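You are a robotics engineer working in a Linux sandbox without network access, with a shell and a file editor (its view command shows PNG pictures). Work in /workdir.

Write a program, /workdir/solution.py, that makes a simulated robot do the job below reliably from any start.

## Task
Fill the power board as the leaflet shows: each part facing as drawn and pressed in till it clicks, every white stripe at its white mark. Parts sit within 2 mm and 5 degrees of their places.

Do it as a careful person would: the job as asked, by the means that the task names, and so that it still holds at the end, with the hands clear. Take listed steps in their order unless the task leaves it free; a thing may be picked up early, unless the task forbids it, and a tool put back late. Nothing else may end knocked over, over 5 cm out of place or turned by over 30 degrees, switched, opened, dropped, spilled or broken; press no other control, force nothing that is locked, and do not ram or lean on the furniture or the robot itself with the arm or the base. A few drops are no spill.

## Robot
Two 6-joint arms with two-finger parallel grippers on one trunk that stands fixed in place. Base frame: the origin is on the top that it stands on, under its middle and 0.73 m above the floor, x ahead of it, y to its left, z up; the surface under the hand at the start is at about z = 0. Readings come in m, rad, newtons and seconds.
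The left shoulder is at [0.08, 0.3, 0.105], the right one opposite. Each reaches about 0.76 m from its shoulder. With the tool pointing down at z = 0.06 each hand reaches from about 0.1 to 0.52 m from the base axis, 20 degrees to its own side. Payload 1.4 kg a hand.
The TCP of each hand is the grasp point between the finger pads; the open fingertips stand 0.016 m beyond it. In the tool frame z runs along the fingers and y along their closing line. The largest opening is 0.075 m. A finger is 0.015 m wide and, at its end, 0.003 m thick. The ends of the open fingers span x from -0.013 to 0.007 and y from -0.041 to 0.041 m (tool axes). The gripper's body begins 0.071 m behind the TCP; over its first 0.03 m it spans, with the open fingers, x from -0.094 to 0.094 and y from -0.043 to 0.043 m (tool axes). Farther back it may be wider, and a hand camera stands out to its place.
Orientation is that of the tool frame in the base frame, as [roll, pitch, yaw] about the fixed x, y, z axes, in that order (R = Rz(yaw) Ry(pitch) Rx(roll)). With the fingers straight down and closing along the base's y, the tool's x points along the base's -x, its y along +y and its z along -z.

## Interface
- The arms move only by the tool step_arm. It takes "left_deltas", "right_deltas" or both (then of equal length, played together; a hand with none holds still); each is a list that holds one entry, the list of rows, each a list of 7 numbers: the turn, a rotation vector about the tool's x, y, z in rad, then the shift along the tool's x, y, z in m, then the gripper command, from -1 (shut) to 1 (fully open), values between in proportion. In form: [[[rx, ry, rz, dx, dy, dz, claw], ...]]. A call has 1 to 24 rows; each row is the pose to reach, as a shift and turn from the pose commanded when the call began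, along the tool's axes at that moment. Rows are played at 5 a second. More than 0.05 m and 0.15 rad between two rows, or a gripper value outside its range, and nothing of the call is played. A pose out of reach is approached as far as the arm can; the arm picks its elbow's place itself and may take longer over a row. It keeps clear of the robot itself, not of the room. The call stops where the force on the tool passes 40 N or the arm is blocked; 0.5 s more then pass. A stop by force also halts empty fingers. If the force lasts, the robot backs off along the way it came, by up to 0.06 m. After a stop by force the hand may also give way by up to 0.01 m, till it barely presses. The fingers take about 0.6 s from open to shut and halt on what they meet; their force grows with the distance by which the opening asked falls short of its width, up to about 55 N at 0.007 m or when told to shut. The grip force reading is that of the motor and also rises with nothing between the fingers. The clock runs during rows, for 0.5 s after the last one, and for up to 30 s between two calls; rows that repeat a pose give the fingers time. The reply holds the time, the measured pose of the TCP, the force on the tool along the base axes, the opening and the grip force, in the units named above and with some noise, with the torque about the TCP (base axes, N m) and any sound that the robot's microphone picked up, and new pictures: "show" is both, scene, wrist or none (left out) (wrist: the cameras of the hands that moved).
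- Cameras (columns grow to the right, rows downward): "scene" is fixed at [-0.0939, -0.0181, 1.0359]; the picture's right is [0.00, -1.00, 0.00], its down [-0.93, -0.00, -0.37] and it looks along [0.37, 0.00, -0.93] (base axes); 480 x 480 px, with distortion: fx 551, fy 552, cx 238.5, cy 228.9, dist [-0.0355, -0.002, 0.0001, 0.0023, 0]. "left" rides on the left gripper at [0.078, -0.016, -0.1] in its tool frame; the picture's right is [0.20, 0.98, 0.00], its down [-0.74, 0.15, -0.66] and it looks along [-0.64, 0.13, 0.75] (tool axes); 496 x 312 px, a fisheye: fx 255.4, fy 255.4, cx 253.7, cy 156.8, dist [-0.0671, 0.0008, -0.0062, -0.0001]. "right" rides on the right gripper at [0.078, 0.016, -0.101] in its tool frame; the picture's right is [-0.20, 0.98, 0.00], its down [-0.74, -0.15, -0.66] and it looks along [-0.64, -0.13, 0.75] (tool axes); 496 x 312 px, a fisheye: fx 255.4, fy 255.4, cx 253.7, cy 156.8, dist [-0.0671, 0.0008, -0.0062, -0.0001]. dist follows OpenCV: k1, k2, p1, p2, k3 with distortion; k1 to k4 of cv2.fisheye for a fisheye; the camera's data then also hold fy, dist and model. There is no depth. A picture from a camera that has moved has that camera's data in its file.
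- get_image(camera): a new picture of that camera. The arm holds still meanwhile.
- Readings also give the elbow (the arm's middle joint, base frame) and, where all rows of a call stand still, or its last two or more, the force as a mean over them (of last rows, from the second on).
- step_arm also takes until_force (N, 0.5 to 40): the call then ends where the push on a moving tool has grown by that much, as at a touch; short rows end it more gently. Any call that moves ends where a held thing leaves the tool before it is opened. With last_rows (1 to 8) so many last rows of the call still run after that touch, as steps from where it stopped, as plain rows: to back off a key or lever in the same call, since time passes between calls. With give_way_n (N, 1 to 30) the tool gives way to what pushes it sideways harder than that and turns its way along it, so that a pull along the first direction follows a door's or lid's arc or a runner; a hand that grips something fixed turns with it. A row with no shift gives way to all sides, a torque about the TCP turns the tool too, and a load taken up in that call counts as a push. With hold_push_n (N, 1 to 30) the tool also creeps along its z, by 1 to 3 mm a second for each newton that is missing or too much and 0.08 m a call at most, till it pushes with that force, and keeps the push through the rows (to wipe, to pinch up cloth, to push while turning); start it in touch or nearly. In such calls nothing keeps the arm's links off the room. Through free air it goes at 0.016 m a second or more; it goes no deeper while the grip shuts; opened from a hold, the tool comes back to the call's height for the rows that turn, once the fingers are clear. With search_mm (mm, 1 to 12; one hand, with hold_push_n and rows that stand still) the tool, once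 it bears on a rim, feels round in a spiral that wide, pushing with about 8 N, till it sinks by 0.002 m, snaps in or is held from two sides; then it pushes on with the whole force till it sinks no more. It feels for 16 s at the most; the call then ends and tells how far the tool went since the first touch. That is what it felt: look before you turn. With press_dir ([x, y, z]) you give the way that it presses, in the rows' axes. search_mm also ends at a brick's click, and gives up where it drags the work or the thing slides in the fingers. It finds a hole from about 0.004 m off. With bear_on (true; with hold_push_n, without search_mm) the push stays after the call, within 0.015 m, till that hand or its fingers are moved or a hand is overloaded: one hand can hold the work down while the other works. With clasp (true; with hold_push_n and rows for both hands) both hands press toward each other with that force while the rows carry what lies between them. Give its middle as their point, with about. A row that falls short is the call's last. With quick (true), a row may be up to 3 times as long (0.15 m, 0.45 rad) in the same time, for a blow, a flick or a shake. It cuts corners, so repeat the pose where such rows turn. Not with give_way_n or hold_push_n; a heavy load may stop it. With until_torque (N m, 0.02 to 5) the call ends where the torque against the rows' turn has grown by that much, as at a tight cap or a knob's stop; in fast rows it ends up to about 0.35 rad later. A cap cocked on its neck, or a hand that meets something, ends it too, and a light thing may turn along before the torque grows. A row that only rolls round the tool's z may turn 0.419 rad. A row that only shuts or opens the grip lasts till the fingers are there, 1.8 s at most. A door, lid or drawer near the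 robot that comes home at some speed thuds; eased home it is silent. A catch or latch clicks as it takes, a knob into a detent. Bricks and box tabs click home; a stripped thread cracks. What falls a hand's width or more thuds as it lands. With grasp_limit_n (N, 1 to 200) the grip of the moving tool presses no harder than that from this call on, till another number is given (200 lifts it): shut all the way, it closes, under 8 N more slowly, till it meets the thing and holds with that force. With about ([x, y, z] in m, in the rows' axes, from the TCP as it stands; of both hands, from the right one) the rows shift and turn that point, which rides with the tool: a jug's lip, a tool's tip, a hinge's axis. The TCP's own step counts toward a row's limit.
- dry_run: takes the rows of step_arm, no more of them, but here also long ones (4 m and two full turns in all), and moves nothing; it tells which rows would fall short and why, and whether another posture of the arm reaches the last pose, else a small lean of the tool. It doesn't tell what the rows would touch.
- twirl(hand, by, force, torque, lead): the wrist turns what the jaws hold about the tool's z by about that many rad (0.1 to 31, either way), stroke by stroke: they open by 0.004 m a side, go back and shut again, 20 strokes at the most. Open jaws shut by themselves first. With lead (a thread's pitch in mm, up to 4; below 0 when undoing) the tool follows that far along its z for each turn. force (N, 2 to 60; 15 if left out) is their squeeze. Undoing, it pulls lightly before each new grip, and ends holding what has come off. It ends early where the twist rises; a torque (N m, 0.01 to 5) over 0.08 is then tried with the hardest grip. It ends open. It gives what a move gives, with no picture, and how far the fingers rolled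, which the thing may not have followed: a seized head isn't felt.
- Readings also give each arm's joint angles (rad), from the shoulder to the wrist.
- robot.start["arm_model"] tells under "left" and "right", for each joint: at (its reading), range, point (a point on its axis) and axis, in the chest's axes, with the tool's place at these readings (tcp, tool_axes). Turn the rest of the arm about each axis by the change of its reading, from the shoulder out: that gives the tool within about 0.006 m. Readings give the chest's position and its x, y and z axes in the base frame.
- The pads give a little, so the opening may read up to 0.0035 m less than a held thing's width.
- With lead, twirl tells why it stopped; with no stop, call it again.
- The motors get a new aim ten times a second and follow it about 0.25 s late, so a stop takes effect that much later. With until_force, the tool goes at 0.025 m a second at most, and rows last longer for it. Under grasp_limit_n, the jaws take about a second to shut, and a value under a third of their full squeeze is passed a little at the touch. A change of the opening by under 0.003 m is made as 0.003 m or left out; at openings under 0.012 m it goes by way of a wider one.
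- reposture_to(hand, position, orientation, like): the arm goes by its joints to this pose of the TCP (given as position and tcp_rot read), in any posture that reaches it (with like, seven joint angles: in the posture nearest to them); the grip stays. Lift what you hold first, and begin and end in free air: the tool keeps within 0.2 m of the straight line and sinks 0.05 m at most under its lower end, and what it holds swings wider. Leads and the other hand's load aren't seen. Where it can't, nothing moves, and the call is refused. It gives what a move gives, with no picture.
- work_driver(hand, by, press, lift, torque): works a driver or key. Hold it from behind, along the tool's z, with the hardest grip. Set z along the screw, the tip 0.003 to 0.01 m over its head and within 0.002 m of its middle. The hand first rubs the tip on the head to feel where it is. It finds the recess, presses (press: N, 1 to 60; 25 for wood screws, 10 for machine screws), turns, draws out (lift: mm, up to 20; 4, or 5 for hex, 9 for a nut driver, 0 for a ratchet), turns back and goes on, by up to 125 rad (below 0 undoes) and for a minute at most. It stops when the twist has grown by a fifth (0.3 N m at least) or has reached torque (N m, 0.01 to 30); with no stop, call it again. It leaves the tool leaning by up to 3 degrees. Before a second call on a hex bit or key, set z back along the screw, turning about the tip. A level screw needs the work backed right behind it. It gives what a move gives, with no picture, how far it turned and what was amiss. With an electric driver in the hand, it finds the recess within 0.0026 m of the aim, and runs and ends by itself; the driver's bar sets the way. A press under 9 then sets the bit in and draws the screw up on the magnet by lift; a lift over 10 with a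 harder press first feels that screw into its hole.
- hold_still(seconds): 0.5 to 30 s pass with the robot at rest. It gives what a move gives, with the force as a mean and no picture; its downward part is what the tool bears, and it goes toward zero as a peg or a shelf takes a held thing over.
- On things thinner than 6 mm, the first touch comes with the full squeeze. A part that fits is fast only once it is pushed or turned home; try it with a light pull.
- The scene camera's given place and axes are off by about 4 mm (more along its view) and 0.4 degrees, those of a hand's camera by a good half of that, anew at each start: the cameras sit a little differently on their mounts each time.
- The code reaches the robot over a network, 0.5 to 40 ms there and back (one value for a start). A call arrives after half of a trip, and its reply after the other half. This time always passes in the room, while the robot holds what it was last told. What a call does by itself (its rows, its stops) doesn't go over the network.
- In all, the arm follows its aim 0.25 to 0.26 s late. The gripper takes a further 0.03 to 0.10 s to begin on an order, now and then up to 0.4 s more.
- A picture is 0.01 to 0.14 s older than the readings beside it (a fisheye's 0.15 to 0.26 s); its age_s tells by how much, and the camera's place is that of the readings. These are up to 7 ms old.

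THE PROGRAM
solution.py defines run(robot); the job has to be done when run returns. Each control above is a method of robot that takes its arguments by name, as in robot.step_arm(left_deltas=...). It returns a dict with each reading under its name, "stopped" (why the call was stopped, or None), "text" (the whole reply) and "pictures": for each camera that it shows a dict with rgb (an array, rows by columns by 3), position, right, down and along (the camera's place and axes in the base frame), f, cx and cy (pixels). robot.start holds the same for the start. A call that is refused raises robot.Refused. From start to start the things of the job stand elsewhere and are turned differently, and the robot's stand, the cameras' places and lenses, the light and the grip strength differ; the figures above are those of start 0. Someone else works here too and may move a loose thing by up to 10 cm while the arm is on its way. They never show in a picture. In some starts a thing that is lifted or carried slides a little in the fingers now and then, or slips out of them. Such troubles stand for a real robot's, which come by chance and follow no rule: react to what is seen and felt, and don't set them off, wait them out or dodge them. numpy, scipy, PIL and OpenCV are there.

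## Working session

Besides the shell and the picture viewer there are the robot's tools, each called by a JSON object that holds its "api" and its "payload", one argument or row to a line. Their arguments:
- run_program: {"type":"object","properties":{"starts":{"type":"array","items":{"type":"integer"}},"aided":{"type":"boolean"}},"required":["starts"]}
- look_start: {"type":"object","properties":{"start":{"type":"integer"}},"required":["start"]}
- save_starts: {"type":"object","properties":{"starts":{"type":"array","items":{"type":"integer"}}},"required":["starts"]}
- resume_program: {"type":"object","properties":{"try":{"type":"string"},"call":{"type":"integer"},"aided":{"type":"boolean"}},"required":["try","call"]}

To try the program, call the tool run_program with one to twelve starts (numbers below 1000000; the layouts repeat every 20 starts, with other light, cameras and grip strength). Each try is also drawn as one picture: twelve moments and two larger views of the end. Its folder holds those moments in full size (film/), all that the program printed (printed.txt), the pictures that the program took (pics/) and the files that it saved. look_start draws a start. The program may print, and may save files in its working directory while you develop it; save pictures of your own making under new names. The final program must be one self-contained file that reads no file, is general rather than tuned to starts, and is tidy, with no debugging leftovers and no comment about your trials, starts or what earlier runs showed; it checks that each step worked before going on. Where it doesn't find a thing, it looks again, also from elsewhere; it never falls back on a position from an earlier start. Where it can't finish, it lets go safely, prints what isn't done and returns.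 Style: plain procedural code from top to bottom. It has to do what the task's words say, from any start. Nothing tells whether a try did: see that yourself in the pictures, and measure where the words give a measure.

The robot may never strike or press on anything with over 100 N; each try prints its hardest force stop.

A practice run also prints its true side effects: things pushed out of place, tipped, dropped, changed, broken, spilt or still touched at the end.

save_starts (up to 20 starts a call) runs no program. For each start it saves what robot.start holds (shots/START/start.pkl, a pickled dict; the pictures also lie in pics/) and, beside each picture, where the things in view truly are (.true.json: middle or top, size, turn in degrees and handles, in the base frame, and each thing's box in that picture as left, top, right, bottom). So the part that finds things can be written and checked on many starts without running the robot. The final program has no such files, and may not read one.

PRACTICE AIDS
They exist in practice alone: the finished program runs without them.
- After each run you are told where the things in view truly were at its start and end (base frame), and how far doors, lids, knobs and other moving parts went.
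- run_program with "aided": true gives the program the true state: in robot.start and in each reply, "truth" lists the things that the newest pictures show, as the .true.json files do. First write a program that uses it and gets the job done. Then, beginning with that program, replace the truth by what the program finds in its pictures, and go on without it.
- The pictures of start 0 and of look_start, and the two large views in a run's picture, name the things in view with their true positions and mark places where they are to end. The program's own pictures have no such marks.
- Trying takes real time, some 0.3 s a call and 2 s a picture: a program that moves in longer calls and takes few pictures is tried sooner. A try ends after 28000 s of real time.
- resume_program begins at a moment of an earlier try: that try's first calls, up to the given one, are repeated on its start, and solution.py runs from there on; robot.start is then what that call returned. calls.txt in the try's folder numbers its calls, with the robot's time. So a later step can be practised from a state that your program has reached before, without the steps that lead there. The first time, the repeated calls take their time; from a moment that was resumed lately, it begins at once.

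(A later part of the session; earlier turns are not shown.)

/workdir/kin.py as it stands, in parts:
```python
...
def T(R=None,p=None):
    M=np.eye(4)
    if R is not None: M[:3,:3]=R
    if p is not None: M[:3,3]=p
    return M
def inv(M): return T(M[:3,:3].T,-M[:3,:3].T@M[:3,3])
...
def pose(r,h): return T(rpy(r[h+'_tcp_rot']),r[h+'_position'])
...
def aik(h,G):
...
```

{"api": "run_program", "payload": {
  "starts": [0,20,10],
  "aided": true
}}

```text
start 0: the program ran to its end; ended at 164 s after 114 calls; force stops 0; side effects: none; picture: runs/004_start0/film.png
truly, at the start (base frame, m): striped capacitor middle [0.519, 0.27, 0.018], turned 100.0 degrees; striped capacitor middle [0.243, 0.341, 0.018], turned -178.0 degrees; striped capacitor middle [0.388, 0.305, 0.018], turned 48.0 degrees; board relay middle [0.465, 0.085, 0.008], turned -165.0 degrees; board relay middle [0.235, 0.142, 0.008], turned -107.0 degrees; ring choke middle [0.47, -0.06, 0.008], turned -154.0 degrees; finned rectifier middle [0.359, -0.29, 0.016], turned 151.0 degrees; board transformer middle [0.496, -0.326, 0.022], turned 3.0 degrees; terminal block middle [0.163, -0.032, 0.008], turned 64.0 degrees; cartridge fuse middle [0.206, -0.041, 0.005], turned 95.0 degrees; cartridge fuse middle [0.135, -0.192, 0.005], turned 118.0 degrees; control card middle [0.166, -0.116, 0.006], turned -45.0 degrees; gas nozzle middle [0.36, 0.4, 0.039], turned -90.0 degrees; pink parts pad middle [0.363, 0.187, 0.006], turned -94.0 degrees; grey parts pad middle [0.35, -0.205, 0.011], turned -90.0 degrees; fan housing middle [0.36, -0.405, 0.021], turned -90.0 degrees
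truly, at the end (base frame, m): striped capacitor middle [0.519, 0.27, 0.018], turned 100.0 degrees; striped capacitor middle [0.243, 0.341, 0.018], turned -178.0 degrees; striped capacitor middle [0.388, 0.305, 0.018], turned 48.0 degrees; board relay middle [0.465, 0.085, 0.008], turned -165.0 degrees; board relay middle [0.235, 0.142, 0.008], turned -107.0 degrees; ring choke middle [0.47, -0.06, 0.008], turned -154.0 degrees; finned rectifier middle [0.359, -0.29, 0.016], turned 151.0 degrees; board transformer middle [0.496, -0.326, 0.022], turned 3.0 degrees; terminal block middle [0.163, -0.032, 0.008], turned 64.0 degrees; cartridge fuse middle [0.206, -0.041, 0.005], turned 95.0 degrees; cartridge fuse middle [0.135, -0.192, 0.005], turned 118.0 degrees; control card middle [0.166, -0.116, 0.006], turned -45.0 degrees; gas nozzle middle [0.36, 0.4, 0.039], turned -90.0 degrees; fan housing middle [0.36, -0.405, 0.021], turned -90.0 degrees; push rivet middle [0.24, -0.372, 0.014], turned -90.0 degrees; push rivet middle [0.24, -0.417, 0.014], turned -90.0 degrees
real 4503.6533460617065 4714.335073232651

start 20: the program ran to its end; ended at 188 s after 116 calls; force stops 0; side effects: none; picture: runs/004_start20/film.png
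truly, at the start (base frame, m): striped capacitor middle [0.519, 0.27, 0.018], turned 100.0 degrees; striped capacitor middle [0.243, 0.341, 0.018], turned -178.0 degrees; striped capacitor middle [0.388, 0.305, 0.018], turned 48.0 degrees; board relay middle [0.465, 0.085, 0.008], turned -165.0 degrees; board relay middle [0.235, 0.142, 0.008], turned -107.0 degrees; ring choke middle [0.47, -0.06, 0.008], turned -154.0 degrees; finned rectifier middle [0.359, -0.29, 0.016], turned 151.0 degrees; board transformer middle [0.496, -0.326, 0.022], turned 3.0 degrees; terminal block middle [0.163, -0.032, 0.008], turned 64.0 degrees; cartridge fuse middle [0.206, -0.041, 0.005], turned 95.0 degrees; cartridge fuse middle [0.135, -0.192, 0.005], turned 118.0 degrees; control card middle [0.166, -0.116, 0.006], turned -45.0 degrees; gas nozzle middle [0.36, 0.4, 0.039], turned -90.0 degrees; pink parts pad middle [0.363, 0.187, 0.006], turned -94.0 degrees; grey parts pad middle [0.35, -0.205, 0.011], turned -90.0 degrees; fan housing middle [0.36, -0.405, 0.021], turned -90.0 degrees
truly, at the end (base frame, m): striped capacitor middle [0.519, 0.27, 0.018], turned 100.0 degrees; striped capacitor middle [0.243, 0.341, 0.018], turned -178.0 degrees; striped capacitor middle [0.388, 0.305, 0.018], turned 48.0 degrees; board relay middle [0.465, 0.085, 0.008], turned -165.0 degrees; board relay middle [0.235, 0.142, 0.008], turned -107.0 degrees; ring choke middle [0.47, -0.06, 0.008], turned -154.0 degrees; finned rectifier middle [0.359, -0.29, 0.016], turned 151.0 degrees; board transformer middle [0.496, -0.326, 0.022], turned 3.0 degrees; terminal block middle [0.163, -0.032, 0.008], turned 64.0 degrees; cartridge fuse middle [0.206, -0.041, 0.005], turned 95.0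 degrees; cartridge fuse middle [0.135, -0.192, 0.005], turned 118.0 degrees; control card middle [0.166, -0.116, 0.006], turned -45.0 degrees; gas nozzle middle [0.36, 0.4, 0.039], turned -90.0 degrees; fan housing middle [0.36, -0.405, 0.021], turned -90.0 degrees; push rivet middle [0.24, -0.372, 0.014], turned -90.0 degrees; push rivet middle [0.24, -0.417, 0.014], turned -90.0 degrees
real 4507.272351026535 4747.541073560715

start 10: the program ran to its end; ended at 174 s after 115 calls; force stops 0; side effects: none; picture: runs/004_start10/film.png
truly, at the start (base frame, m): striped capacitor middle [0.477, 0.037, 0.018], turned -4.0 degrees; striped capacitor middle [0.205, 0.177, 0.018], turned 78.0 degrees; striped capacitor middle [0.477, 0.136, 0.018], turned 57.0 degrees; board relay middle [0.413, 0.332, 0.008], turned 25.0 degrees; board relay middle [0.182, 0.264, 0.008], turned 15.0 degrees; ring choke middle [0.152, 0.091, 0.008], turned 39.0 degrees; finned rectifier middle [0.338, -0.304, 0.013], turned -130.0 degrees; board transformer middle [0.469, -0.112, 0.022], turned 73.0 degrees; terminal block middle [0.226, -0.051, 0.008], turned -17.0 degrees; cartridge fuse middle [0.184, 0.003, 0.005], turned 80.0 degrees; cartridge fuse middle [0.106, -0.12, 0.005], turned 153.0 degrees; control card middle [0.475, -0.032, 0.006], turned -144.0 degrees; gas nozzle middle [0.36, 0.4, 0.039], turned -90.0 degrees; pink parts pad middle [0.35, 0.205, 0.006], turned -90.0 degrees; grey parts pad middle [0.35, -0.205, 0.011], turned -90.0 degrees; fan housing middle [0.36, -0.405, 0.021], turned -90.0 degrees
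truly, at the end (base frame, m): striped capacitor middle [0.477, 0.037, 0.018], turned -4.0 degrees; striped capacitor middle [0.205, 0.177, 0.018], turned 78.0 degrees; striped capacitor middle [0.477, 0.136, 0.018], turned 57.0 degrees; board relay middle [0.413, 0.332, 0.008], turned 25.0 degrees; board relay middle [0.182, 0.264, 0.008], turned 15.0 degrees; ring choke middle [0.152, 0.091, 0.008], turned 39.0 degrees; finned rectifier middle [0.338, -0.304, 0.013], turned -130.0 degrees; board transformer middle [0.469, -0.112, 0.022], turned 73.0 degrees; terminal block middle [0.226, -0.051, 0.008], turned -17.0 degrees; cartridge fuse middle [0.184, 0.003, 0.005], turned 80.0 degrees; cartridge fuse middle [0.106, -0.12, 0.005], turned 153.0 degrees; control card middle [0.475, -0.032, 0.006], turned -144.0 degrees; gas nozzle middle [0.36, 0.4, 0.039], turned -90.0 degrees; fan housing middle [0.36, -0.405, 0.021], turned -90.0 degrees; push rivet middle [0.24, -0.372, 0.014], turned -90.0 degrees; push rivet middle [0.24, -0.417, 0.014], turned -90.0 degrees
real 4507.479179859161 4731.343014955521
```

```bash
cd /workdir; cat > an1.py <<'EOF'
from kin import *
import pickle
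np.set_printoptions(precision=3,suppress=True,linewidth=200)
L=pickle.load(open('runs/004_start0/log.pkl','rb'))
q0=L[0]['qc']
for l in L[:24]:
    print(l['k'],l['r']['t'],((l['qc']-q0)*1000).round().astype(int),((aik(l['h'],pose(l['r'],l['h']))-q0)*1000).round(1),l['r'][l['h']+'_ft_force'])
for s in (0,20,10):
  L=pickle.load(open(f'runs/004_start{s}/log.pkl','rb'))
  for h in ('left','right'):
    E=[];prev=None
    for l in L:
        if l['h']!=h: continue
        if l['k']=='pic':
            q=aik(h,pose(l['r'],h))
            if prev is not None: E.append(np.r_[l['qc']-prev,l['qc']-q,q-qf])
            prev=l['qc']
        if l['k']=='far': qf=aik(h,pose(l['r'],h))
    E=np.array(E)
    print(s,h,'err*sign mean',(E[:,6:12]*np.sign(E[:,:6])).mean(0),'std',(E[:,6:12]*np.sign(E[:,:6])).std(0),'bias',E[:,6:12].mean(0),'creep',np.abs(E[:,12:]).mean(0))
print(np.c_[E[:,:6],E[:,6:12]])
EOF
python3 an1.py
```

```text
rep 0.9 [0 0 0 0 0 0] [ -3.6   7.6 -22.9  39.7 -14.7 -14.7] [1.9, 0.0, 2.6]
small 1.6 [ 10 -10  10 -10  10  10] [ 5.8  7.5 -6.6  9.1 -0.5 -2.6] [4.7, 0.7, 2.5]
small 2.3 [ 20 -20  20 -20  20  20] [12.2  5.7  2.3 -1.8  2.7  7.6] [4.3, -0.5, 1.5]
small 3.0 [ 30 -30  30 -30  30  30] [ 26.   -6.5  11.3 -11.6  16.6  16.9] [4.2, 0.0, 1.3]
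small 3.8 [ 40 -40  40 -40  40  40] [ 34.3 -18.5  22.9 -22.2  27.3  24.9] [4.6, -0.2, 2.2]
small 4.5 [ 60 -60  60 -60  60  60] [ 55.1 -41.9  45.3 -41.7  47.8  47.6] [4.3, 0.2, 2.2]
small 5.2 [ 80 -80  80 -80  80  80] [ 73.6 -60.8  67.1 -63.2  64.7  65.1] [4.7, -0.5, 2.2]
small 5.9 [ 100 -100  100 -100  100  100] [ 92.8 -82.4  86.3 -82.1  79.9  82.9] [4.0, -0.8, 2.1]
small 6.6 [ 110 -110  110 -110  110  110] [103.1 -93.5 100.6 -97.   91.2  97.1] [4.3, -0.2, 1.9]
small 7.3 [ 120 -120  120 -120  120  120] [ 111.7 -102.5  110.4 -106.6  102.7  106.2] [3.6, 0.4, 1.5]
small 8.0 [ 120 -120  120 -120  120  120] [ 111.5 -103.   111.1 -107.6  103.1  106.8] [3.6, 0.7, 2.5]
small 8.7 [ 100 -100  100 -100  100  100] [ 105.7 -102.3  112.4 -108.   102.2  105.2] [-2.1, -0.7, -1.4]
small 9.4 [ 80 -80  80 -80  80  80] [ 85.4 -98.7  99.7 -95.6  94.9  93.6] [-4.2, 0.0, -2.6]
small 10.1 [ 60 -60  60 -60  60  60] [ 66.  -75.6  78.  -76.3  76.7  77.7] [-3.8, 0.5, -1.9]
small 10.8 [ 40 -40  40 -40  40  40] [ 47.9 -55.5  57.6 -54.4  56.1  54. ] [-4.1, 0.4, -3.0]
small 11.5 [ 20 -20  20 -20  20  20] [ 28.  -30.6  27.9 -29.2  36.   35.2] [-4.6, -0.2, -2.3]
small 12.3 [0 0 0 0 0 0] [  3.8 -16.9  15.6 -10.8  12.8  15.9] [-4.9, -0.9, -2.2]
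small 13.0 [-20  20 -20  20 -20 -20] [-17.4   0.    2.7   2.9  -6.9  -4.7] [-5.1, 0.8, -2.2]
small 13.7 [-40  40 -40  40 -40 -40] [-36.1  18.5 -17.1  22.7 -26.  -27.8] [-4.0, -0.6, -2.0]
small 14.5 [-50  50 -50  50 -50 -50] [-44.5  27.8 -26.3  35.6 -38.  -37. ] [-4.6, -0.6, -2.6]
small 15.2 [-60  60 -60  60 -60 -60] [-51.9  38.9 -41.4  47.7 -46.4 -45.2] [-4.5, -1.0, -2.4]
hold 17.7 [-60  60 -60  60 -60 -60] [-51.9  40.4 -43.6  50.3 -46.5 -45.2] [-4.1, -1.0, -3.0]
hold 20.2 [-60  60 -60  60 -60 -60] [-53.1  41.2 -45.4  51.3 -48.8 -47.4] [-4.3, -0.5, -2.2]
hold 22.7 [-60  60 -60  60 -60 -60] [-53.5  39.7 -44.   49.4 -48.7 -46.8] [-3.6, -0.7, -1.8]
0 left err*sign mean [0.004 0.02  0.015 0.011 0.009 0.01 ] std [0.004 0.007 0.004 0.003 0.006 0.003] bias [-0.002 -0.001 -0.004  0.    -0.002 -0.002] creep [0.001 0.001 0.003 0.005 0.003 0.015]
0 right err*sign mean [0.005 0.015 0.016 0.011 0.01  0.008] std [0.001 0.01  0.005 0.003 0.003 0.002] bias [ 0.001 -0.001 -0.004 -0.001  0.004  0.001] creep [0.    0.001 0.002 0.004 0.004 0.013]
20 left err*sign mean [0.005 0.018 0.014 0.01  0.013 0.01 ] std [0.002 0.008 0.004 0.005 0.003 0.003] bias [ 0.    -0.004 -0.002 -0.002  0.001 -0.002] creep [0.001 0.001 0.002 0.005 0.003 0.012]
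20 right err*sign mean [0.004 0.021 0.016 0.009 0.011 0.008] std [0.001 0.004 0.003 0.004 0.002 0.002] bias [ 0.001 -0.004 -0.002 -0.002  0.001 -0.001] creep [0.001 0.001 0.002 0.004 0.005 0.01 ]
10 left err*sign mean [0.005 0.019 0.013 0.01  0.01  0.009] std [0.002 0.004 0.007 0.006 0.004 0.004] bias [-0.001 -0.002  0.    -0.002 -0.001 -0.003] creep [0.001 0.001 0.002 0.004 0.002 0.012]
10 right err*sign mean [0.006 0.018 0.011 0.008 0.012 0.01 ] std [0.002 0.005 0.009 0.003 0.003 0.003] bias [ 0.    -0.004 -0.002 -0.001  0.001 -0.   ] creep [0.    0.001 0.001 0.004 0.003 0.013]
[[ 0.155 -0.356  0.279 -0.023  0.086  0.492  0.006 -0.016  0.014 -0.012  0.014  0.009]
 [-0.038  0.217 -0.327  0.227 -0.049 -1.186 -0.003  0.013 -0.011  0.003 -0.007 -0.007]
 [-0.312  0.148 -0.118  0.009 -0.377  2.329 -0.008  0.013 -0.016  0.004 -0.014  0.005]
 [-0.099 -0.028  0.003  0.099 -0.089 -0.465 -0.011 -0.015 -0.012  0.007 -0.015 -0.016]
 [ 0.139  0.253 -0.21  -0.045  0.049  0.621  0.001  0.017 -0.015 -0.007  0.008  0.008]
 [ 0.106 -0.159  0.161 -0.126  0.305 -0.443  0.006 -0.025  0.01  -0.006  0.009 -0.009]
 [-0.068 -0.057 -0.005  0.093 -0.123  0.457 -0.006 -0.023  0.004  0.005 -0.013  0.01 ]
 [ 0.053  0.155 -0.114  0.074  0.202 -0.779  0.009  0.02  -0.021  0.01   0.017 -0.007]
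 [-0.17  -0.161  0.224 -0.107 -0.505 -1.344 -0.007 -0.024  0.013 -0.008 -0.014 -0.012]
 [ 0.12  -0.506  0.739 -0.604  0.351  2.792  0.009 -0.016  0.015 -0.012  0.011  0.013]
 [ 0.112  0.551 -0.767  0.552  0.103  0.399  0.004  0.016 -0.018  0.01   0.011  0.005]
 [-0.228 -0.255  0.299 -0.259 -0.208 -1.665 -0.006 -0.026  0.017 -0.011 -0.013 -0.012]
 [ 0.388  0.292 -0.508  0.554  0.418  0.463  0.007  0.011 -0.007  0.003  0.017  0.011]]
```

```bash
cd /workdir
cat > cam.py <<'EOF'
from kin import *
import cv2
def campose(p):
    U,_,V=np.linalg.svd(np.c_[p['right'],p['down'],p['along']]); return T(U@V,p['position'])
def proj(p,X):
    k=p['dist']
    if p['model']=='fisheye':
        r=np.hypot(X[...,0],X[...,1])+1e-12; t=np.arctan2(r,X[...,2]); t2=t*t
        s=t*(1+t2*(k[0]+t2*(k[1]+t2*(k[2]+t2*k[3]))))/r
        s=np.where(t>1.25,1e3,s)
        return np.stack([p['cx']+p['f']*s*X[...,0],p['cy']+p['fy']*s*X[...,1]],-1)
    x=X[...,0]/X[...,2];y=X[...,1]/X[...,2];r2=x*x+y*y;s=1+r2*(k[0]+r2*(k[1]+r2*k[4]))
    return np.stack([p['cx']+p['f']*(x*s+2*k[2]*x*y+k[3]*(r2+2*x*x)),p['cy']+p['fy']*(y*s+k[2]*(r2+2*y*y)+2*k[3]*x*y)],-1)
def rays(p,uv):
    uv=np.asarray(uv,float); k=p['dist']
    x=(uv[...,0]-p['cx'])/p['f']; y=(uv[...,1]-p['cy'])/p['fy']; d=np.hypot(x,y)+1e-12; t=d.copy()
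    for _ in range(8):
        t2=np.minimum(t*t,1.8); t=d/(1+t2*(k[0]+t2*(k[1]+t2*(k[2]+t2*k[3]))))
    return np.stack([np.sin(t)*x/d,np.sin(t)*y/d,np.cos(t)],-1)
def tf(M,X): return X@M[:3,:3].T+M[:3,3]
def ortho(p,C,x0,x1,y0,y1,z,res):
    xs=np.arange(x1,x0,-res); ys=np.arange(y1,y0,-res)
    X=np.stack([*np.meshgrid(xs,ys,indexing='ij'),np.full((len(xs),len(ys)),z)],-1)
    uv=proj(p,tf(inv(C),X)).astype(np.float32)
    return cv2.remap(p['rgb'],uv[...,0],uv[...,1],cv2.INTER_CUBIC)
EOF
python3 -c "
from cam import *
import pickle
d=pickle.load(open('shots/0/start.pkl','rb'))
p=d['pictures']['scene']
o=ortho(p,campose(p),.25,.45,-.15,.15,.015,.00025)[:,:,::-1].copy()
for i in range(0,800,80): cv2.putText(o,str(100-i//4),(0,i+4),0,.5,(0,255,255)); o[i,30:50]=255
for i in range(0,1200,80): cv2.putText(o,str(150-i//4),(i,15),0,.5,(0,255,255)); o[15:35,i]=255
cv2.imwrite('v/a.png',o)
L=pickle.load(open('runs/004_start0/log.pkl','rb'))
ims=[l['r']['pictures'][l['h']]['rgb'][::-1,::-1,::-1] for l in L if l['k']=='pic']
cv2.imwrite('v/b.png',np.vstack([np.hstack(ims[i:i+3]) for i in (0,14,20)]))
"
```

```text
(no output)
```

View /workdir/v/a.png

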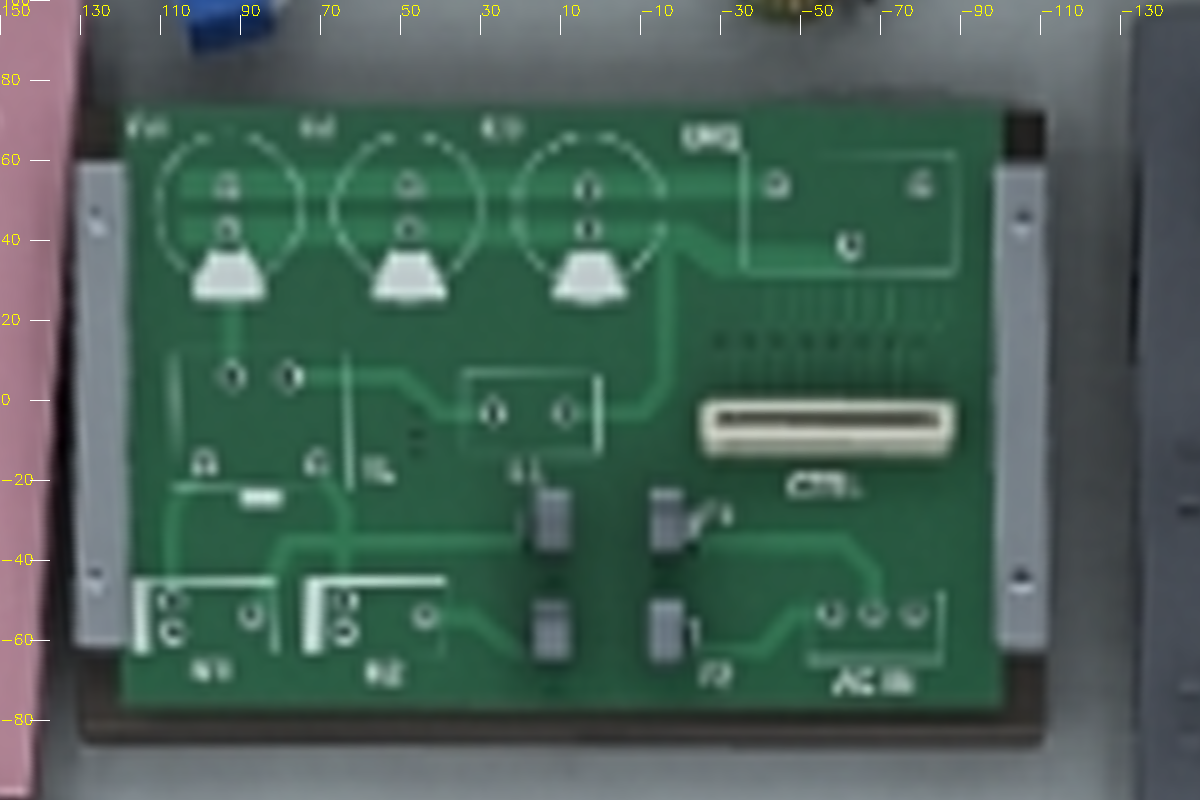

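View /workdir/v/b.png

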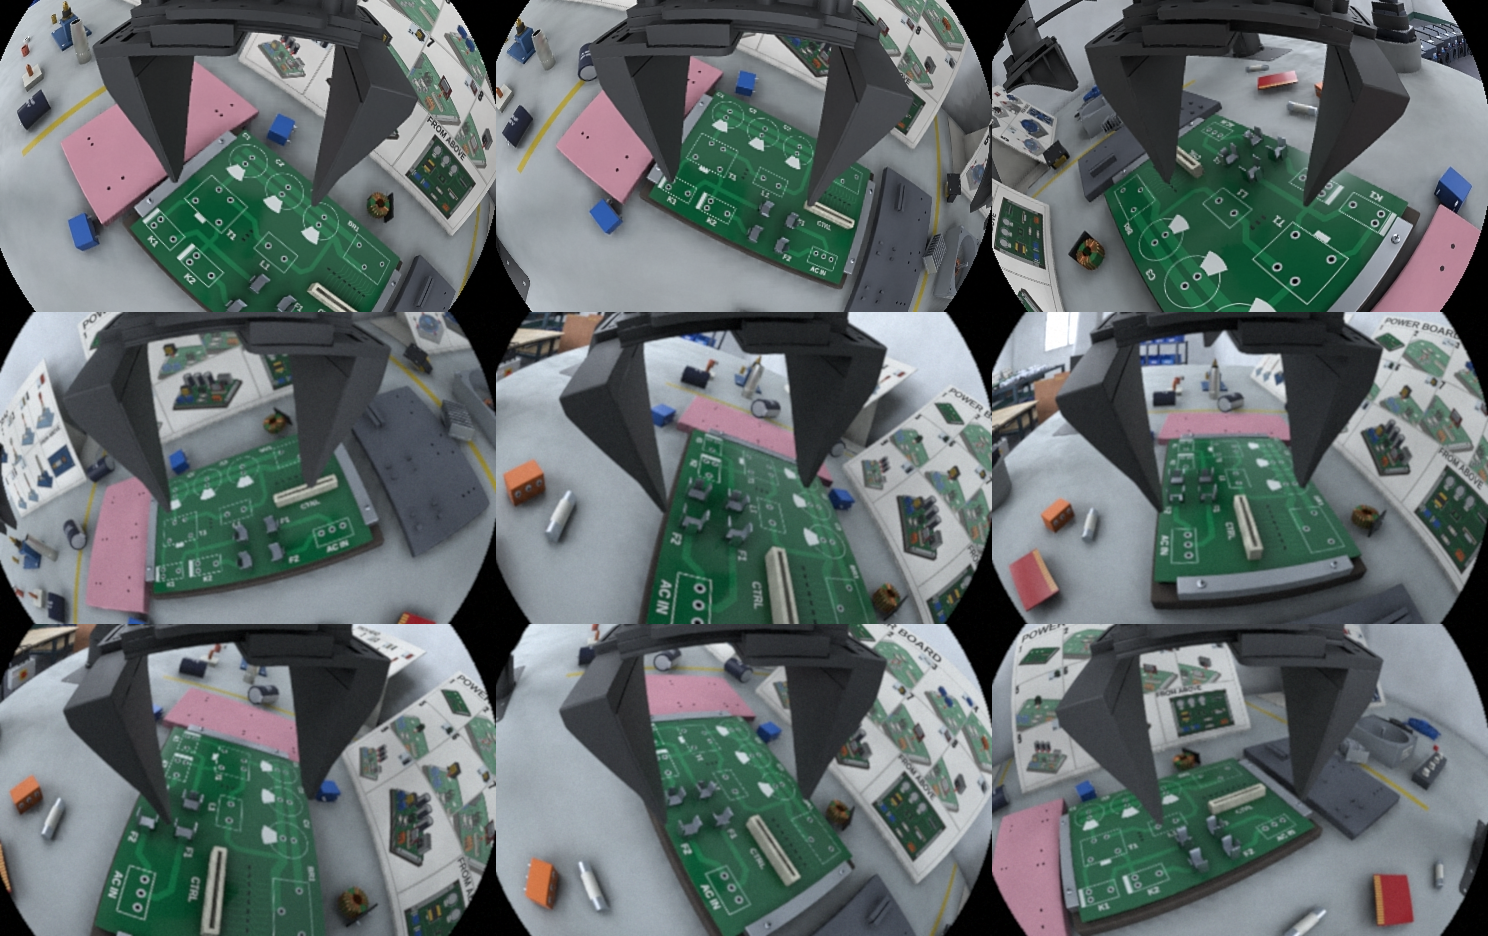

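```bash
cd /workdir; cat > cal1.py <<'EOF'
from cam import *
import pickle
from scipy.optimize import least_squares
px=np.array([(228,188),(228,229),(409,188),(409,229),(589,188),(589,229),(776,186),(920,186),(850,244),(231,375),(289,375),(204,465),(317,465),(493,412),(566,412),(173,600),(173,631),(250,614),(345,600),(345,631),(425,614),(832,613),(873,613),(914,613)])
H=np.c_[(405-px[:,1])/4000,(561-px[:,0])/4000,np.zeros(24)]
d=pickle.load(open('shots/0/start.pkl','rb')); p=d['pictures']['scene']
B0=T(None,[.34875,.00975,.015])
def feat(im):
    im=im.astype(np.float32); g=(im[...,1]-np.maximum(im[...,0],im[...,2]))/(im[...,1]+10)
    return g
ref=feat(ortho(p,inv(B0)@campose(p),-.09,.09,-.13,.13,0,.002))
res=.00025
yy,xx=np.mgrid[-18:19,-18:19]*res; rr=np.hypot(xx,yy)
ring=cv2.GaussianBlur(np.where(rr<.0016,0,np.where(rr<.0029,1,.2)).astype(np.float32),(0,0),2)
def solve(p,C,X,uv,prior=.02):
    f=lambda v:np.r_[(proj(p,tf(inv(C@T(rv(v[:3]),v[3:])),X))-uv).ravel(),v[:3]*prior*100,v[3:]*prior*500]
    s=least_squares(f,np.zeros(6),loss='soft_l1',f_scale=.5); v=s.x
    return C@T(rv(v[:3]),v[3:]),np.linalg.norm(s.fun[:-6].reshape(-1,2),axis=1)
def detect(p,C,w):
    o=ortho(p,C,-.09,.09,-.13,.13,0,res)[...,0].astype(np.float32)
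    m=cv2.matchTemplate(o,ring,cv2.TM_CCOEFF_NORMED); out=[]
    for i,h in enumerate(H):
        r=int(round((.09-h[0])/res))-18; c=int(round((.13-h[1])/res))-18
        s=m[r-w:r+w+1,c-w:c+w+1]; a,b=np.unravel_index(s.argmax(),s.shape)
        if s[a,b]<.6 or min(a,b)==0 or max(a,b)==2*w: continue
        da=(s[a-1,b]-s[a+1,b])/(2*(s[a-1,b]+s[a+1,b]-2*s[a,b])); db=(s[a,b-1]-s[a,b+1])/(2*(s[a,b-1]+s[a,b+1]-2*s[a,b]))
        X=np.array([.09-(r-w+a+da+18)*res,.13-(c-w+b+db+18)*res,0]); out.append((i,*proj(p,tf(inv(C),X))))
    return np.array(out)
def register(p,C):
    best=None
    for dz in (-.012,0,.012):
      for a in np.arange(-.12,.121,.03):
        C1=T(rv([0,0,a]),[0,0,dz])@C
        m=cv2.matchTemplate(feat(ortho(p,C1,-.14,.14,-.18,.18,0,.002)),ref,cv2.TM_CCOEFF_NORMED)
        i,j=np.unravel_index(m.argmax(),m.shape)
        if best is None or m.max()>best[0]: best=(m.max(),T(None,[(i-25)*.002,(j-25)*.002,0])@C1)
    res_=[]
    for k in range(12):
        C=T(None,np.r_[np.random.uniform(-.008,.008,2),0]*(k>0))@best[1]
        for w in (24,16,10,6):
            D=detect(p,C,w)
            if len(D)<5: break
            C,e=solve(p,C,H[D[:,0].astype(int)],D[:,1:])
        else:
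            res_.append(((e<1).sum(),k,C,D[e<1.2]))
            if (e<1).sum()>=12 and (e<1).mean()>.85: break
    return max(res_,key=lambda x:x[:2]) if res_ else None
if __name__=='__main__':
  out=[]
  for s in (0,20,10):
    for l in pickle.load(open(f'runs/004_start{s}/log.pkl','rb')):
        if l['k']!='pic': continue
        p=l['r']['pictures'][l['h']]
        r=register(p,inv(B0)@campose(p))
        print(r and r[0],end=' ')
        if r and r[0]>=9: out.append(dict(s=s,h=l['h'],p=p,C=r[2],D=r[3],r=l['r'],qc=l['qc']))
  pickle.dump(out,open('cal1.pkl','wb'))
EOF
time python3 cal1.py
cat > cal2.py <<'EOF'
from cal1 import *
from scipy.sparse import lil_matrix
O=pickle.load(open('cal1.pkl','rb'))
for it in range(8):
    E=[[] for _ in H]
    for o in O:
        i=o['D'][:,0].astype(int)
        o['C'],e=solve(o['p'],o['C'],H[i],o['D'][:,1:],0.0001); o['e']=e
        d=rays(o['p'],o['D'][:,1:])@o['C'][:3,:3].T; X=o['C'][:3,3]-d*(o['C'][2,3]/d[:,2])[:,None]
        for k,x in zip(i,X): E[k].append(x)
    H[:]=[np.median(e,0) for e in E]
print(len(O),np.median(np.concatenate([o['e'] for o in O]))); print((H[:,:2]*1000).round(2).tolist())
pickle.dump((O,H),open('cal2.pkl','wb'))
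ims=np.array([ortho(o['p'],o['C'],-.09,.09,-.13,.13,0,.0002) for o in O if o['C'][2,3]<.2 and o['h']=='left']).astype(np.float32)
g=(ims[...,1]-np.maximum(ims[...,0],ims[...,2]))>15
w=np.array([cv2.erode(cv2.morphologyEx(x.astype(np.uint8),cv2.MORPH_CLOSE,np.ones((75,75))),np.ones((5,5))) for x in g]).astype(np.float32)+1e-3
cv2.imwrite('mosaic.png',((ims*w[...,None]).sum(0)/w.sum(0)[...,None])[...,::-1]*1.2)
EOF
python3 cal2.py
```

```text
21 22 21 21 23 19 23 20 22 21 22 24 24 18 18 17 13 18 18 14 19 16 18 8 20 14 15 18 23 21 19 18 16 22 11 22 17 17 19 14 16 15 20 23 19 20 21 21 16 22 18 15 19 22 20 19 6 16 19 17 20 19 20 24 22 None 18 14 19 18 20 11 21 24 20 20 22 24 19 12 19 19 20 16 81 0.08800919530692898
[[54.4, 83.11], [44.35, 83.09], [54.3, 38.05], [44.28, 38.06], [54.22, -6.99], [44.17, -7.02], [55.0, -53.9], [54.93, -89.89], [40.0, -71.88], [7.32, 82.15], [7.27, 68.1], [-14.74, 89.19], [-14.76, 61.11], [-1.8, 17.08], [-1.83, -1.02], [-48.78, 97.21], [-56.66, 97.2], [-52.73, 77.19], [-48.81, 54.1], [-56.71, 54.11], [-52.79, 34.12], [-51.84, -67.65], [-51.82, -77.87], [-51.85, -88.05]]
real	1m9.489s
user	1m6.655s
sys	0m8.738s
[ WARN:0@9.005] global loadsave.cpp:1063 imwrite_ Unsupported depth image for selected encoder is fallbacked to CV_8U.
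```

View /workdir/mosaic.png

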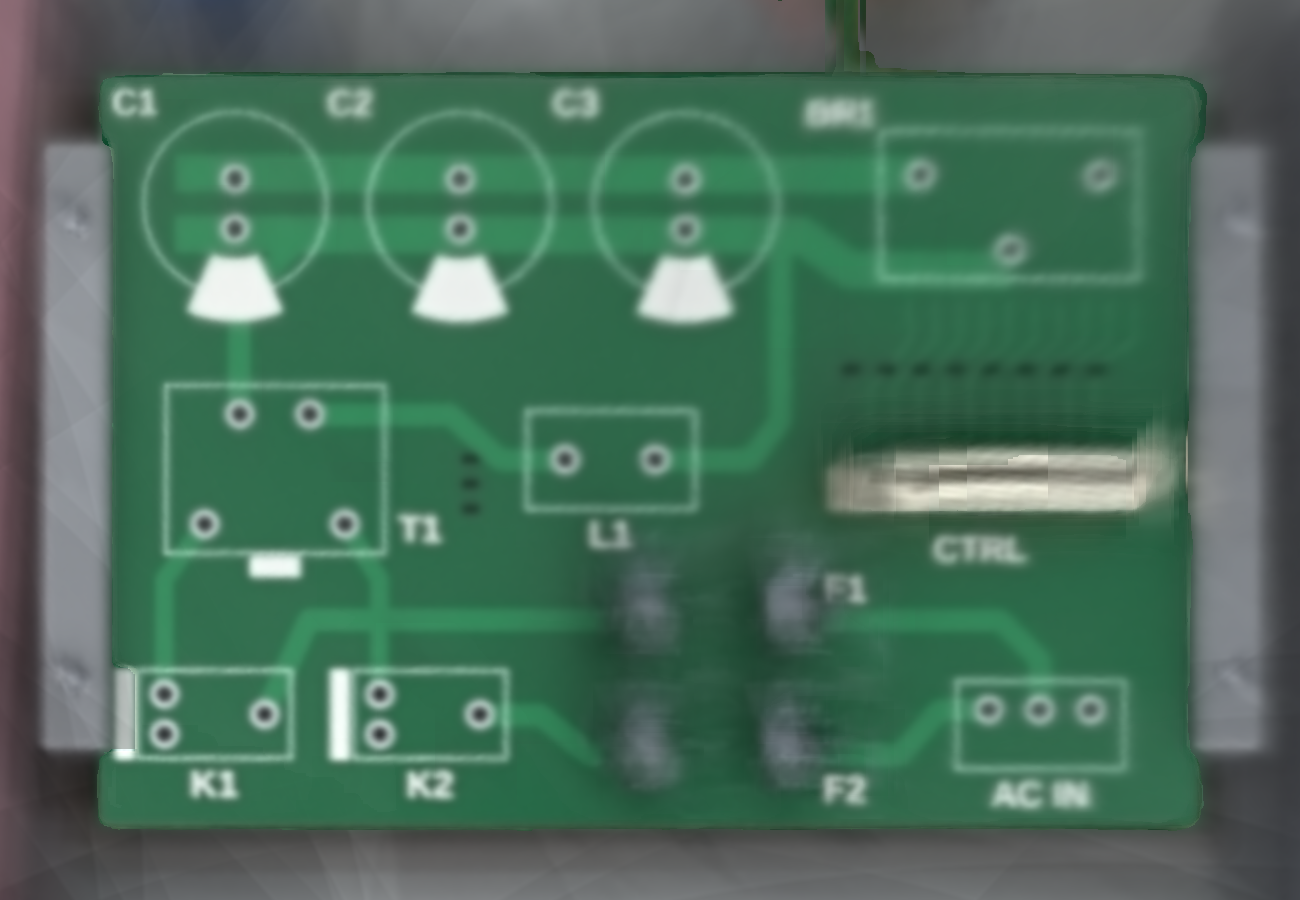

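```bash
cd /workdir; cat > cal3.py <<'EOF'
from cal1 import *
np.set_printoptions(precision=4,suppress=True,linewidth=200)
O,H0=pickle.load(open('cal2.pkl','rb'))
H=np.array([(54,83),(44,83),(54,38),(44,38),(54,-7),(44,-7),(55,-54),(55,-90),(40,-72),(7,82),(7,68),(-15,89),(-15,61),(-2,17),(-2,-1),(-49,97),(-57,97),(-53,77),(-49,54),(-57,54),(-53,34),(-51.7,-67.84),(-51.7,-78),(-51.7,-88.16)])/1000
H=np.c_[H,np.zeros(24)]
for o in O:
    o['C'],e=solve(o['p'],o['C'],H[o['D'][:,0].astype(int)],o['D'][:,1:],0.0001)
    G=pose(o['r'],o['h']); o['q']=aik(o['h'],G); o['M']=inv(G)@campose(o['p'])
def grav(h,q):
    s=SIDE[h]; Y=lambda a:rv([0,a,0]); Z=lambda a:rv([0,0,a])
    F=[T(Z(-s*q[0]),[.06,.3*s,.1048])]
    F.append(F[-1]@T(Y(q[1]),[.02,0,0]));F.append(F[-1]@T(Y(q[2]-np.pi/2),[0,0,.264]));F.append(F[-1]@T(Y(q[3]),[.245,0,.06]))
    F.append(F[-1]@T(Z(s*(q[4]-np.pi/2)),[.074,0,0]));F.append(F[-1]@T(Y(np.pi/2)@Z(-s*q[5])))
    ax=[-s*F[0][:3,2],F[1][:3,1],F[2][:3,1],F[3][:3,1],s*F[4][:3,2],-s*F[5][:3,2]]
    ms=[(1,1.3,[0,0,.13]),(2,.9,[.12,0,.05]),(3,.45,[.06,0,.03]),(4,.4,[.03,0,0]),(5,.7,[.015,0,.08])]
    return np.array([sum(ax[j]@np.cross(tf(F[k],np.array(c))-F[j][:3,3],[0,0,-9.81*m]) for k,m,c in ms if k>=j) for j in range(6)])
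for o in O: o['g']=grav(o['h'],o['q'])
if __name__=='__main__':
 for s in (0,20,10):
  Os=[o for o in O if o['s']==s]
  for mode in (0,1,2,3):
    def res(v):
        B=T(rv([0,0,v[3]]),v[:3]); out=[]
        for o in Os:
            w=v[4:34] if o['h']=='left' else v[34:]
            q=o['q']+w[:6]+(mode>0)*w[12:18]*o['g']+(mode>1)*w[18:24]*np.clip((o['qc']-o['q'])/.004,-1,1)+(mode>2)*w[24:30]*np.tanh(o['g']/.1)
            C=afk(o['h'],q)@o['M']@T(rv(w[6:9]),w[9:12])
            E=inv(C)@B@o['C']; out+= [*(lg(E[:3,:3])/.003),*(E[:3,3]/.0006)]
        pr=np.r_[[.05]*6,[.005]*3,[.003]*3,[.03]*6,[.02]*12]
        return np.r_[out,v[4:]/np.r_[pr,pr]]
    r=least_squares(res,np.r_[.35,.01,.015,0,np.zeros(60)])
    e=r.fun[:-60].reshape(-1,6)*np.r_[[.003*57.3]*3,[.6]*3]
    print(s,mode,'rms deg/mm',e.std(0).round(2),'board',r.x[:4])
    if mode==3:
        for w in (r.x[4:34],r.x[34:]): print('  off',w[:6],'cam',w[6:12],'\n  flex',w[12:18],'dir',w[18:24],'gsign',w[24:])
 print(np.array([o['g'] for o in O]).mean(0),np.array([o['g'] for o in O]).std(0)); print(O[0]['M'],O[-1]['M'])
EOF
python3 cal3.py
```

```text
0 0 rms deg/mm [0.15 0.14 0.15 0.52 0.82 0.52] board [0.3406 0.0053 0.0212 0.0148]
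0 1 rms deg/mm [0.14 0.14 0.13 0.52 0.76 0.42] board [0.3394 0.0051 0.0245 0.0153]
0 2 rms deg/mm [0.1  0.1  0.06 0.47 0.39 0.33] board [0.3405 0.0045 0.0249 0.0126]
0 3 rms deg/mm [0.09 0.1  0.06 0.46 0.39 0.33] board [0.3405 0.0044 0.0248 0.0125]
  off [-0.0188 -0.0107 -0.0067  0.0624  0.0018 -0.021 ] cam [-0.0035  0.0029  0.0024  0.0007  0.0018  0.0008] 
  flex [-0.      0.0013  0.0022  0.0056 -0.0136 -0.0011] dir [-0.0031 -0.0012  0.0006 -0.0003 -0.0021 -0.0012] gsign [ 0.     -0.0017 -0.0011  0.0042  0.0011 -0.0039]
  off [ 0.0091 -0.0143  0.0297  0.0066 -0.0113  0.0184] cam [-0.0069 -0.      0.0007 -0.0009 -0.0019  0.002 ] 
  flex [-0.      0.0012 -0.005   0.0096  0.0033 -0.0006] dir [-0.0031 -0.0011  0.0002  0.0006 -0.0013  0.0008] gsign [-0.     -0.0023  0.0047  0.007   0.0006 -0.0001]
20 0 rms deg/mm [0.13 0.15 0.2  0.64 0.8  0.65] board [0.3402 0.0061 0.0208 0.0209]
20 1 rms deg/mm [0.12 0.13 0.12 0.53 0.75 0.51] board [0.3392 0.0057 0.0235 0.0208]
20 2 rms deg/mm [0.08 0.1  0.07 0.36 0.48 0.39] board [0.3391 0.0062 0.0255 0.0225]
20 3 rms deg/mm [0.07 0.1  0.06 0.36 0.48 0.37] board [0.3393 0.0062 0.0251 0.0227]
  off [-0.0217 -0.0091  0.0447  0.0592 -0.0015 -0.009 ] cam [ 0.0021  0.004   0.0039 -0.0007  0.0007 -0.0025] 
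  flex [-0.      0.0006 -0.0072  0.0125  0.013  -0.0014] dir [-0.0029 -0.0028 -0.0016 -0.0005 -0.0014 -0.0004] gsign [-0.     -0.0015  0.0071 -0.0008 -0.0006 -0.0015]
  off [ 0.0149 -0.0136  0.0501  0.01   -0.0138  0.0121] cam [-0.0045 -0.0008 -0.0005  0.0002  0.0034 -0.0015] 
  flex [-0.      0.0007 -0.0086  0.01   -0.0058 -0.0007] dir [-0.003  -0.0013 -0.0003 -0.0008 -0.0015 -0.0011] gsign [-0.     -0.0022  0.008   0.0031  0.0023  0.0009]
10 0 rms deg/mm [0.12 0.16 0.17 0.51 0.72 0.64] board [ 0.3561  0.0004  0.0175 -0.002 ]
10 1 rms deg/mm [0.1  0.15 0.15 0.49 0.73 0.62] board [ 0.3559  0.0004  0.0193 -0.0017]
10 2 rms deg/mm [0.09 0.11 0.08 0.47 0.5  0.36] board [ 0.3557  0.0011  0.0222 -0.001 ]
10 3 rms deg/mm [0.09 0.1  0.08 0.46 0.5  0.35] board [ 0.3556  0.0011  0.0217 -0.0006]
  off [ 0.0084 -0.008  -0.0044 -0.0252  0.0382  0.01  ] cam [-0.0047  0.0058  0.0056 -0.0012 -0.0007 -0.0052] 
  flex [ 0.      0.001   0.0005  0.0067 -0.0118 -0.0003] dir [-0.0029 -0.002  -0.0018 -0.0009 -0.0011 -0.0024] gsign [-0.     -0.0013 -0.0007  0.0021  0.0025 -0.0051]
  off [-0.0046  0.0054  0.0004 -0.0142  0.0028  0.022 ] cam [ 0.0003  0.0018  0.0017  0.0005  0.0006 -0.0016] 
  flex [-0.      0.0002 -0.0002  0.0038  0.0028  0.    ] dir [-0.0032  0.0001 -0.0001 -0.0005 -0.0006 -0.0012] gsign [ 0.      0.0009  0.0001  0.0024  0.0006 -0.0014]
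[ 0.      7.8283  5.3191  0.3764 -0.001   0.0011] [0.     1.2372 0.2411 0.2545 0.1641 0.0279]
[[ 0.2016 -0.7392 -0.6426  0.0782]
 [ 0.9795  0.1518  0.1328 -0.0171]
 [-0.0006 -0.6562  0.7546 -0.0998]
 [ 0.      0.      0.      1.    ]] [[-0.2032 -0.7386 -0.6428  0.077 ]
 [ 0.9791 -0.1533 -0.1334  0.0168]
 [-0.0001 -0.6565  0.7543 -0.1006]
 [ 0.      0.      0.      1.    ]]
```

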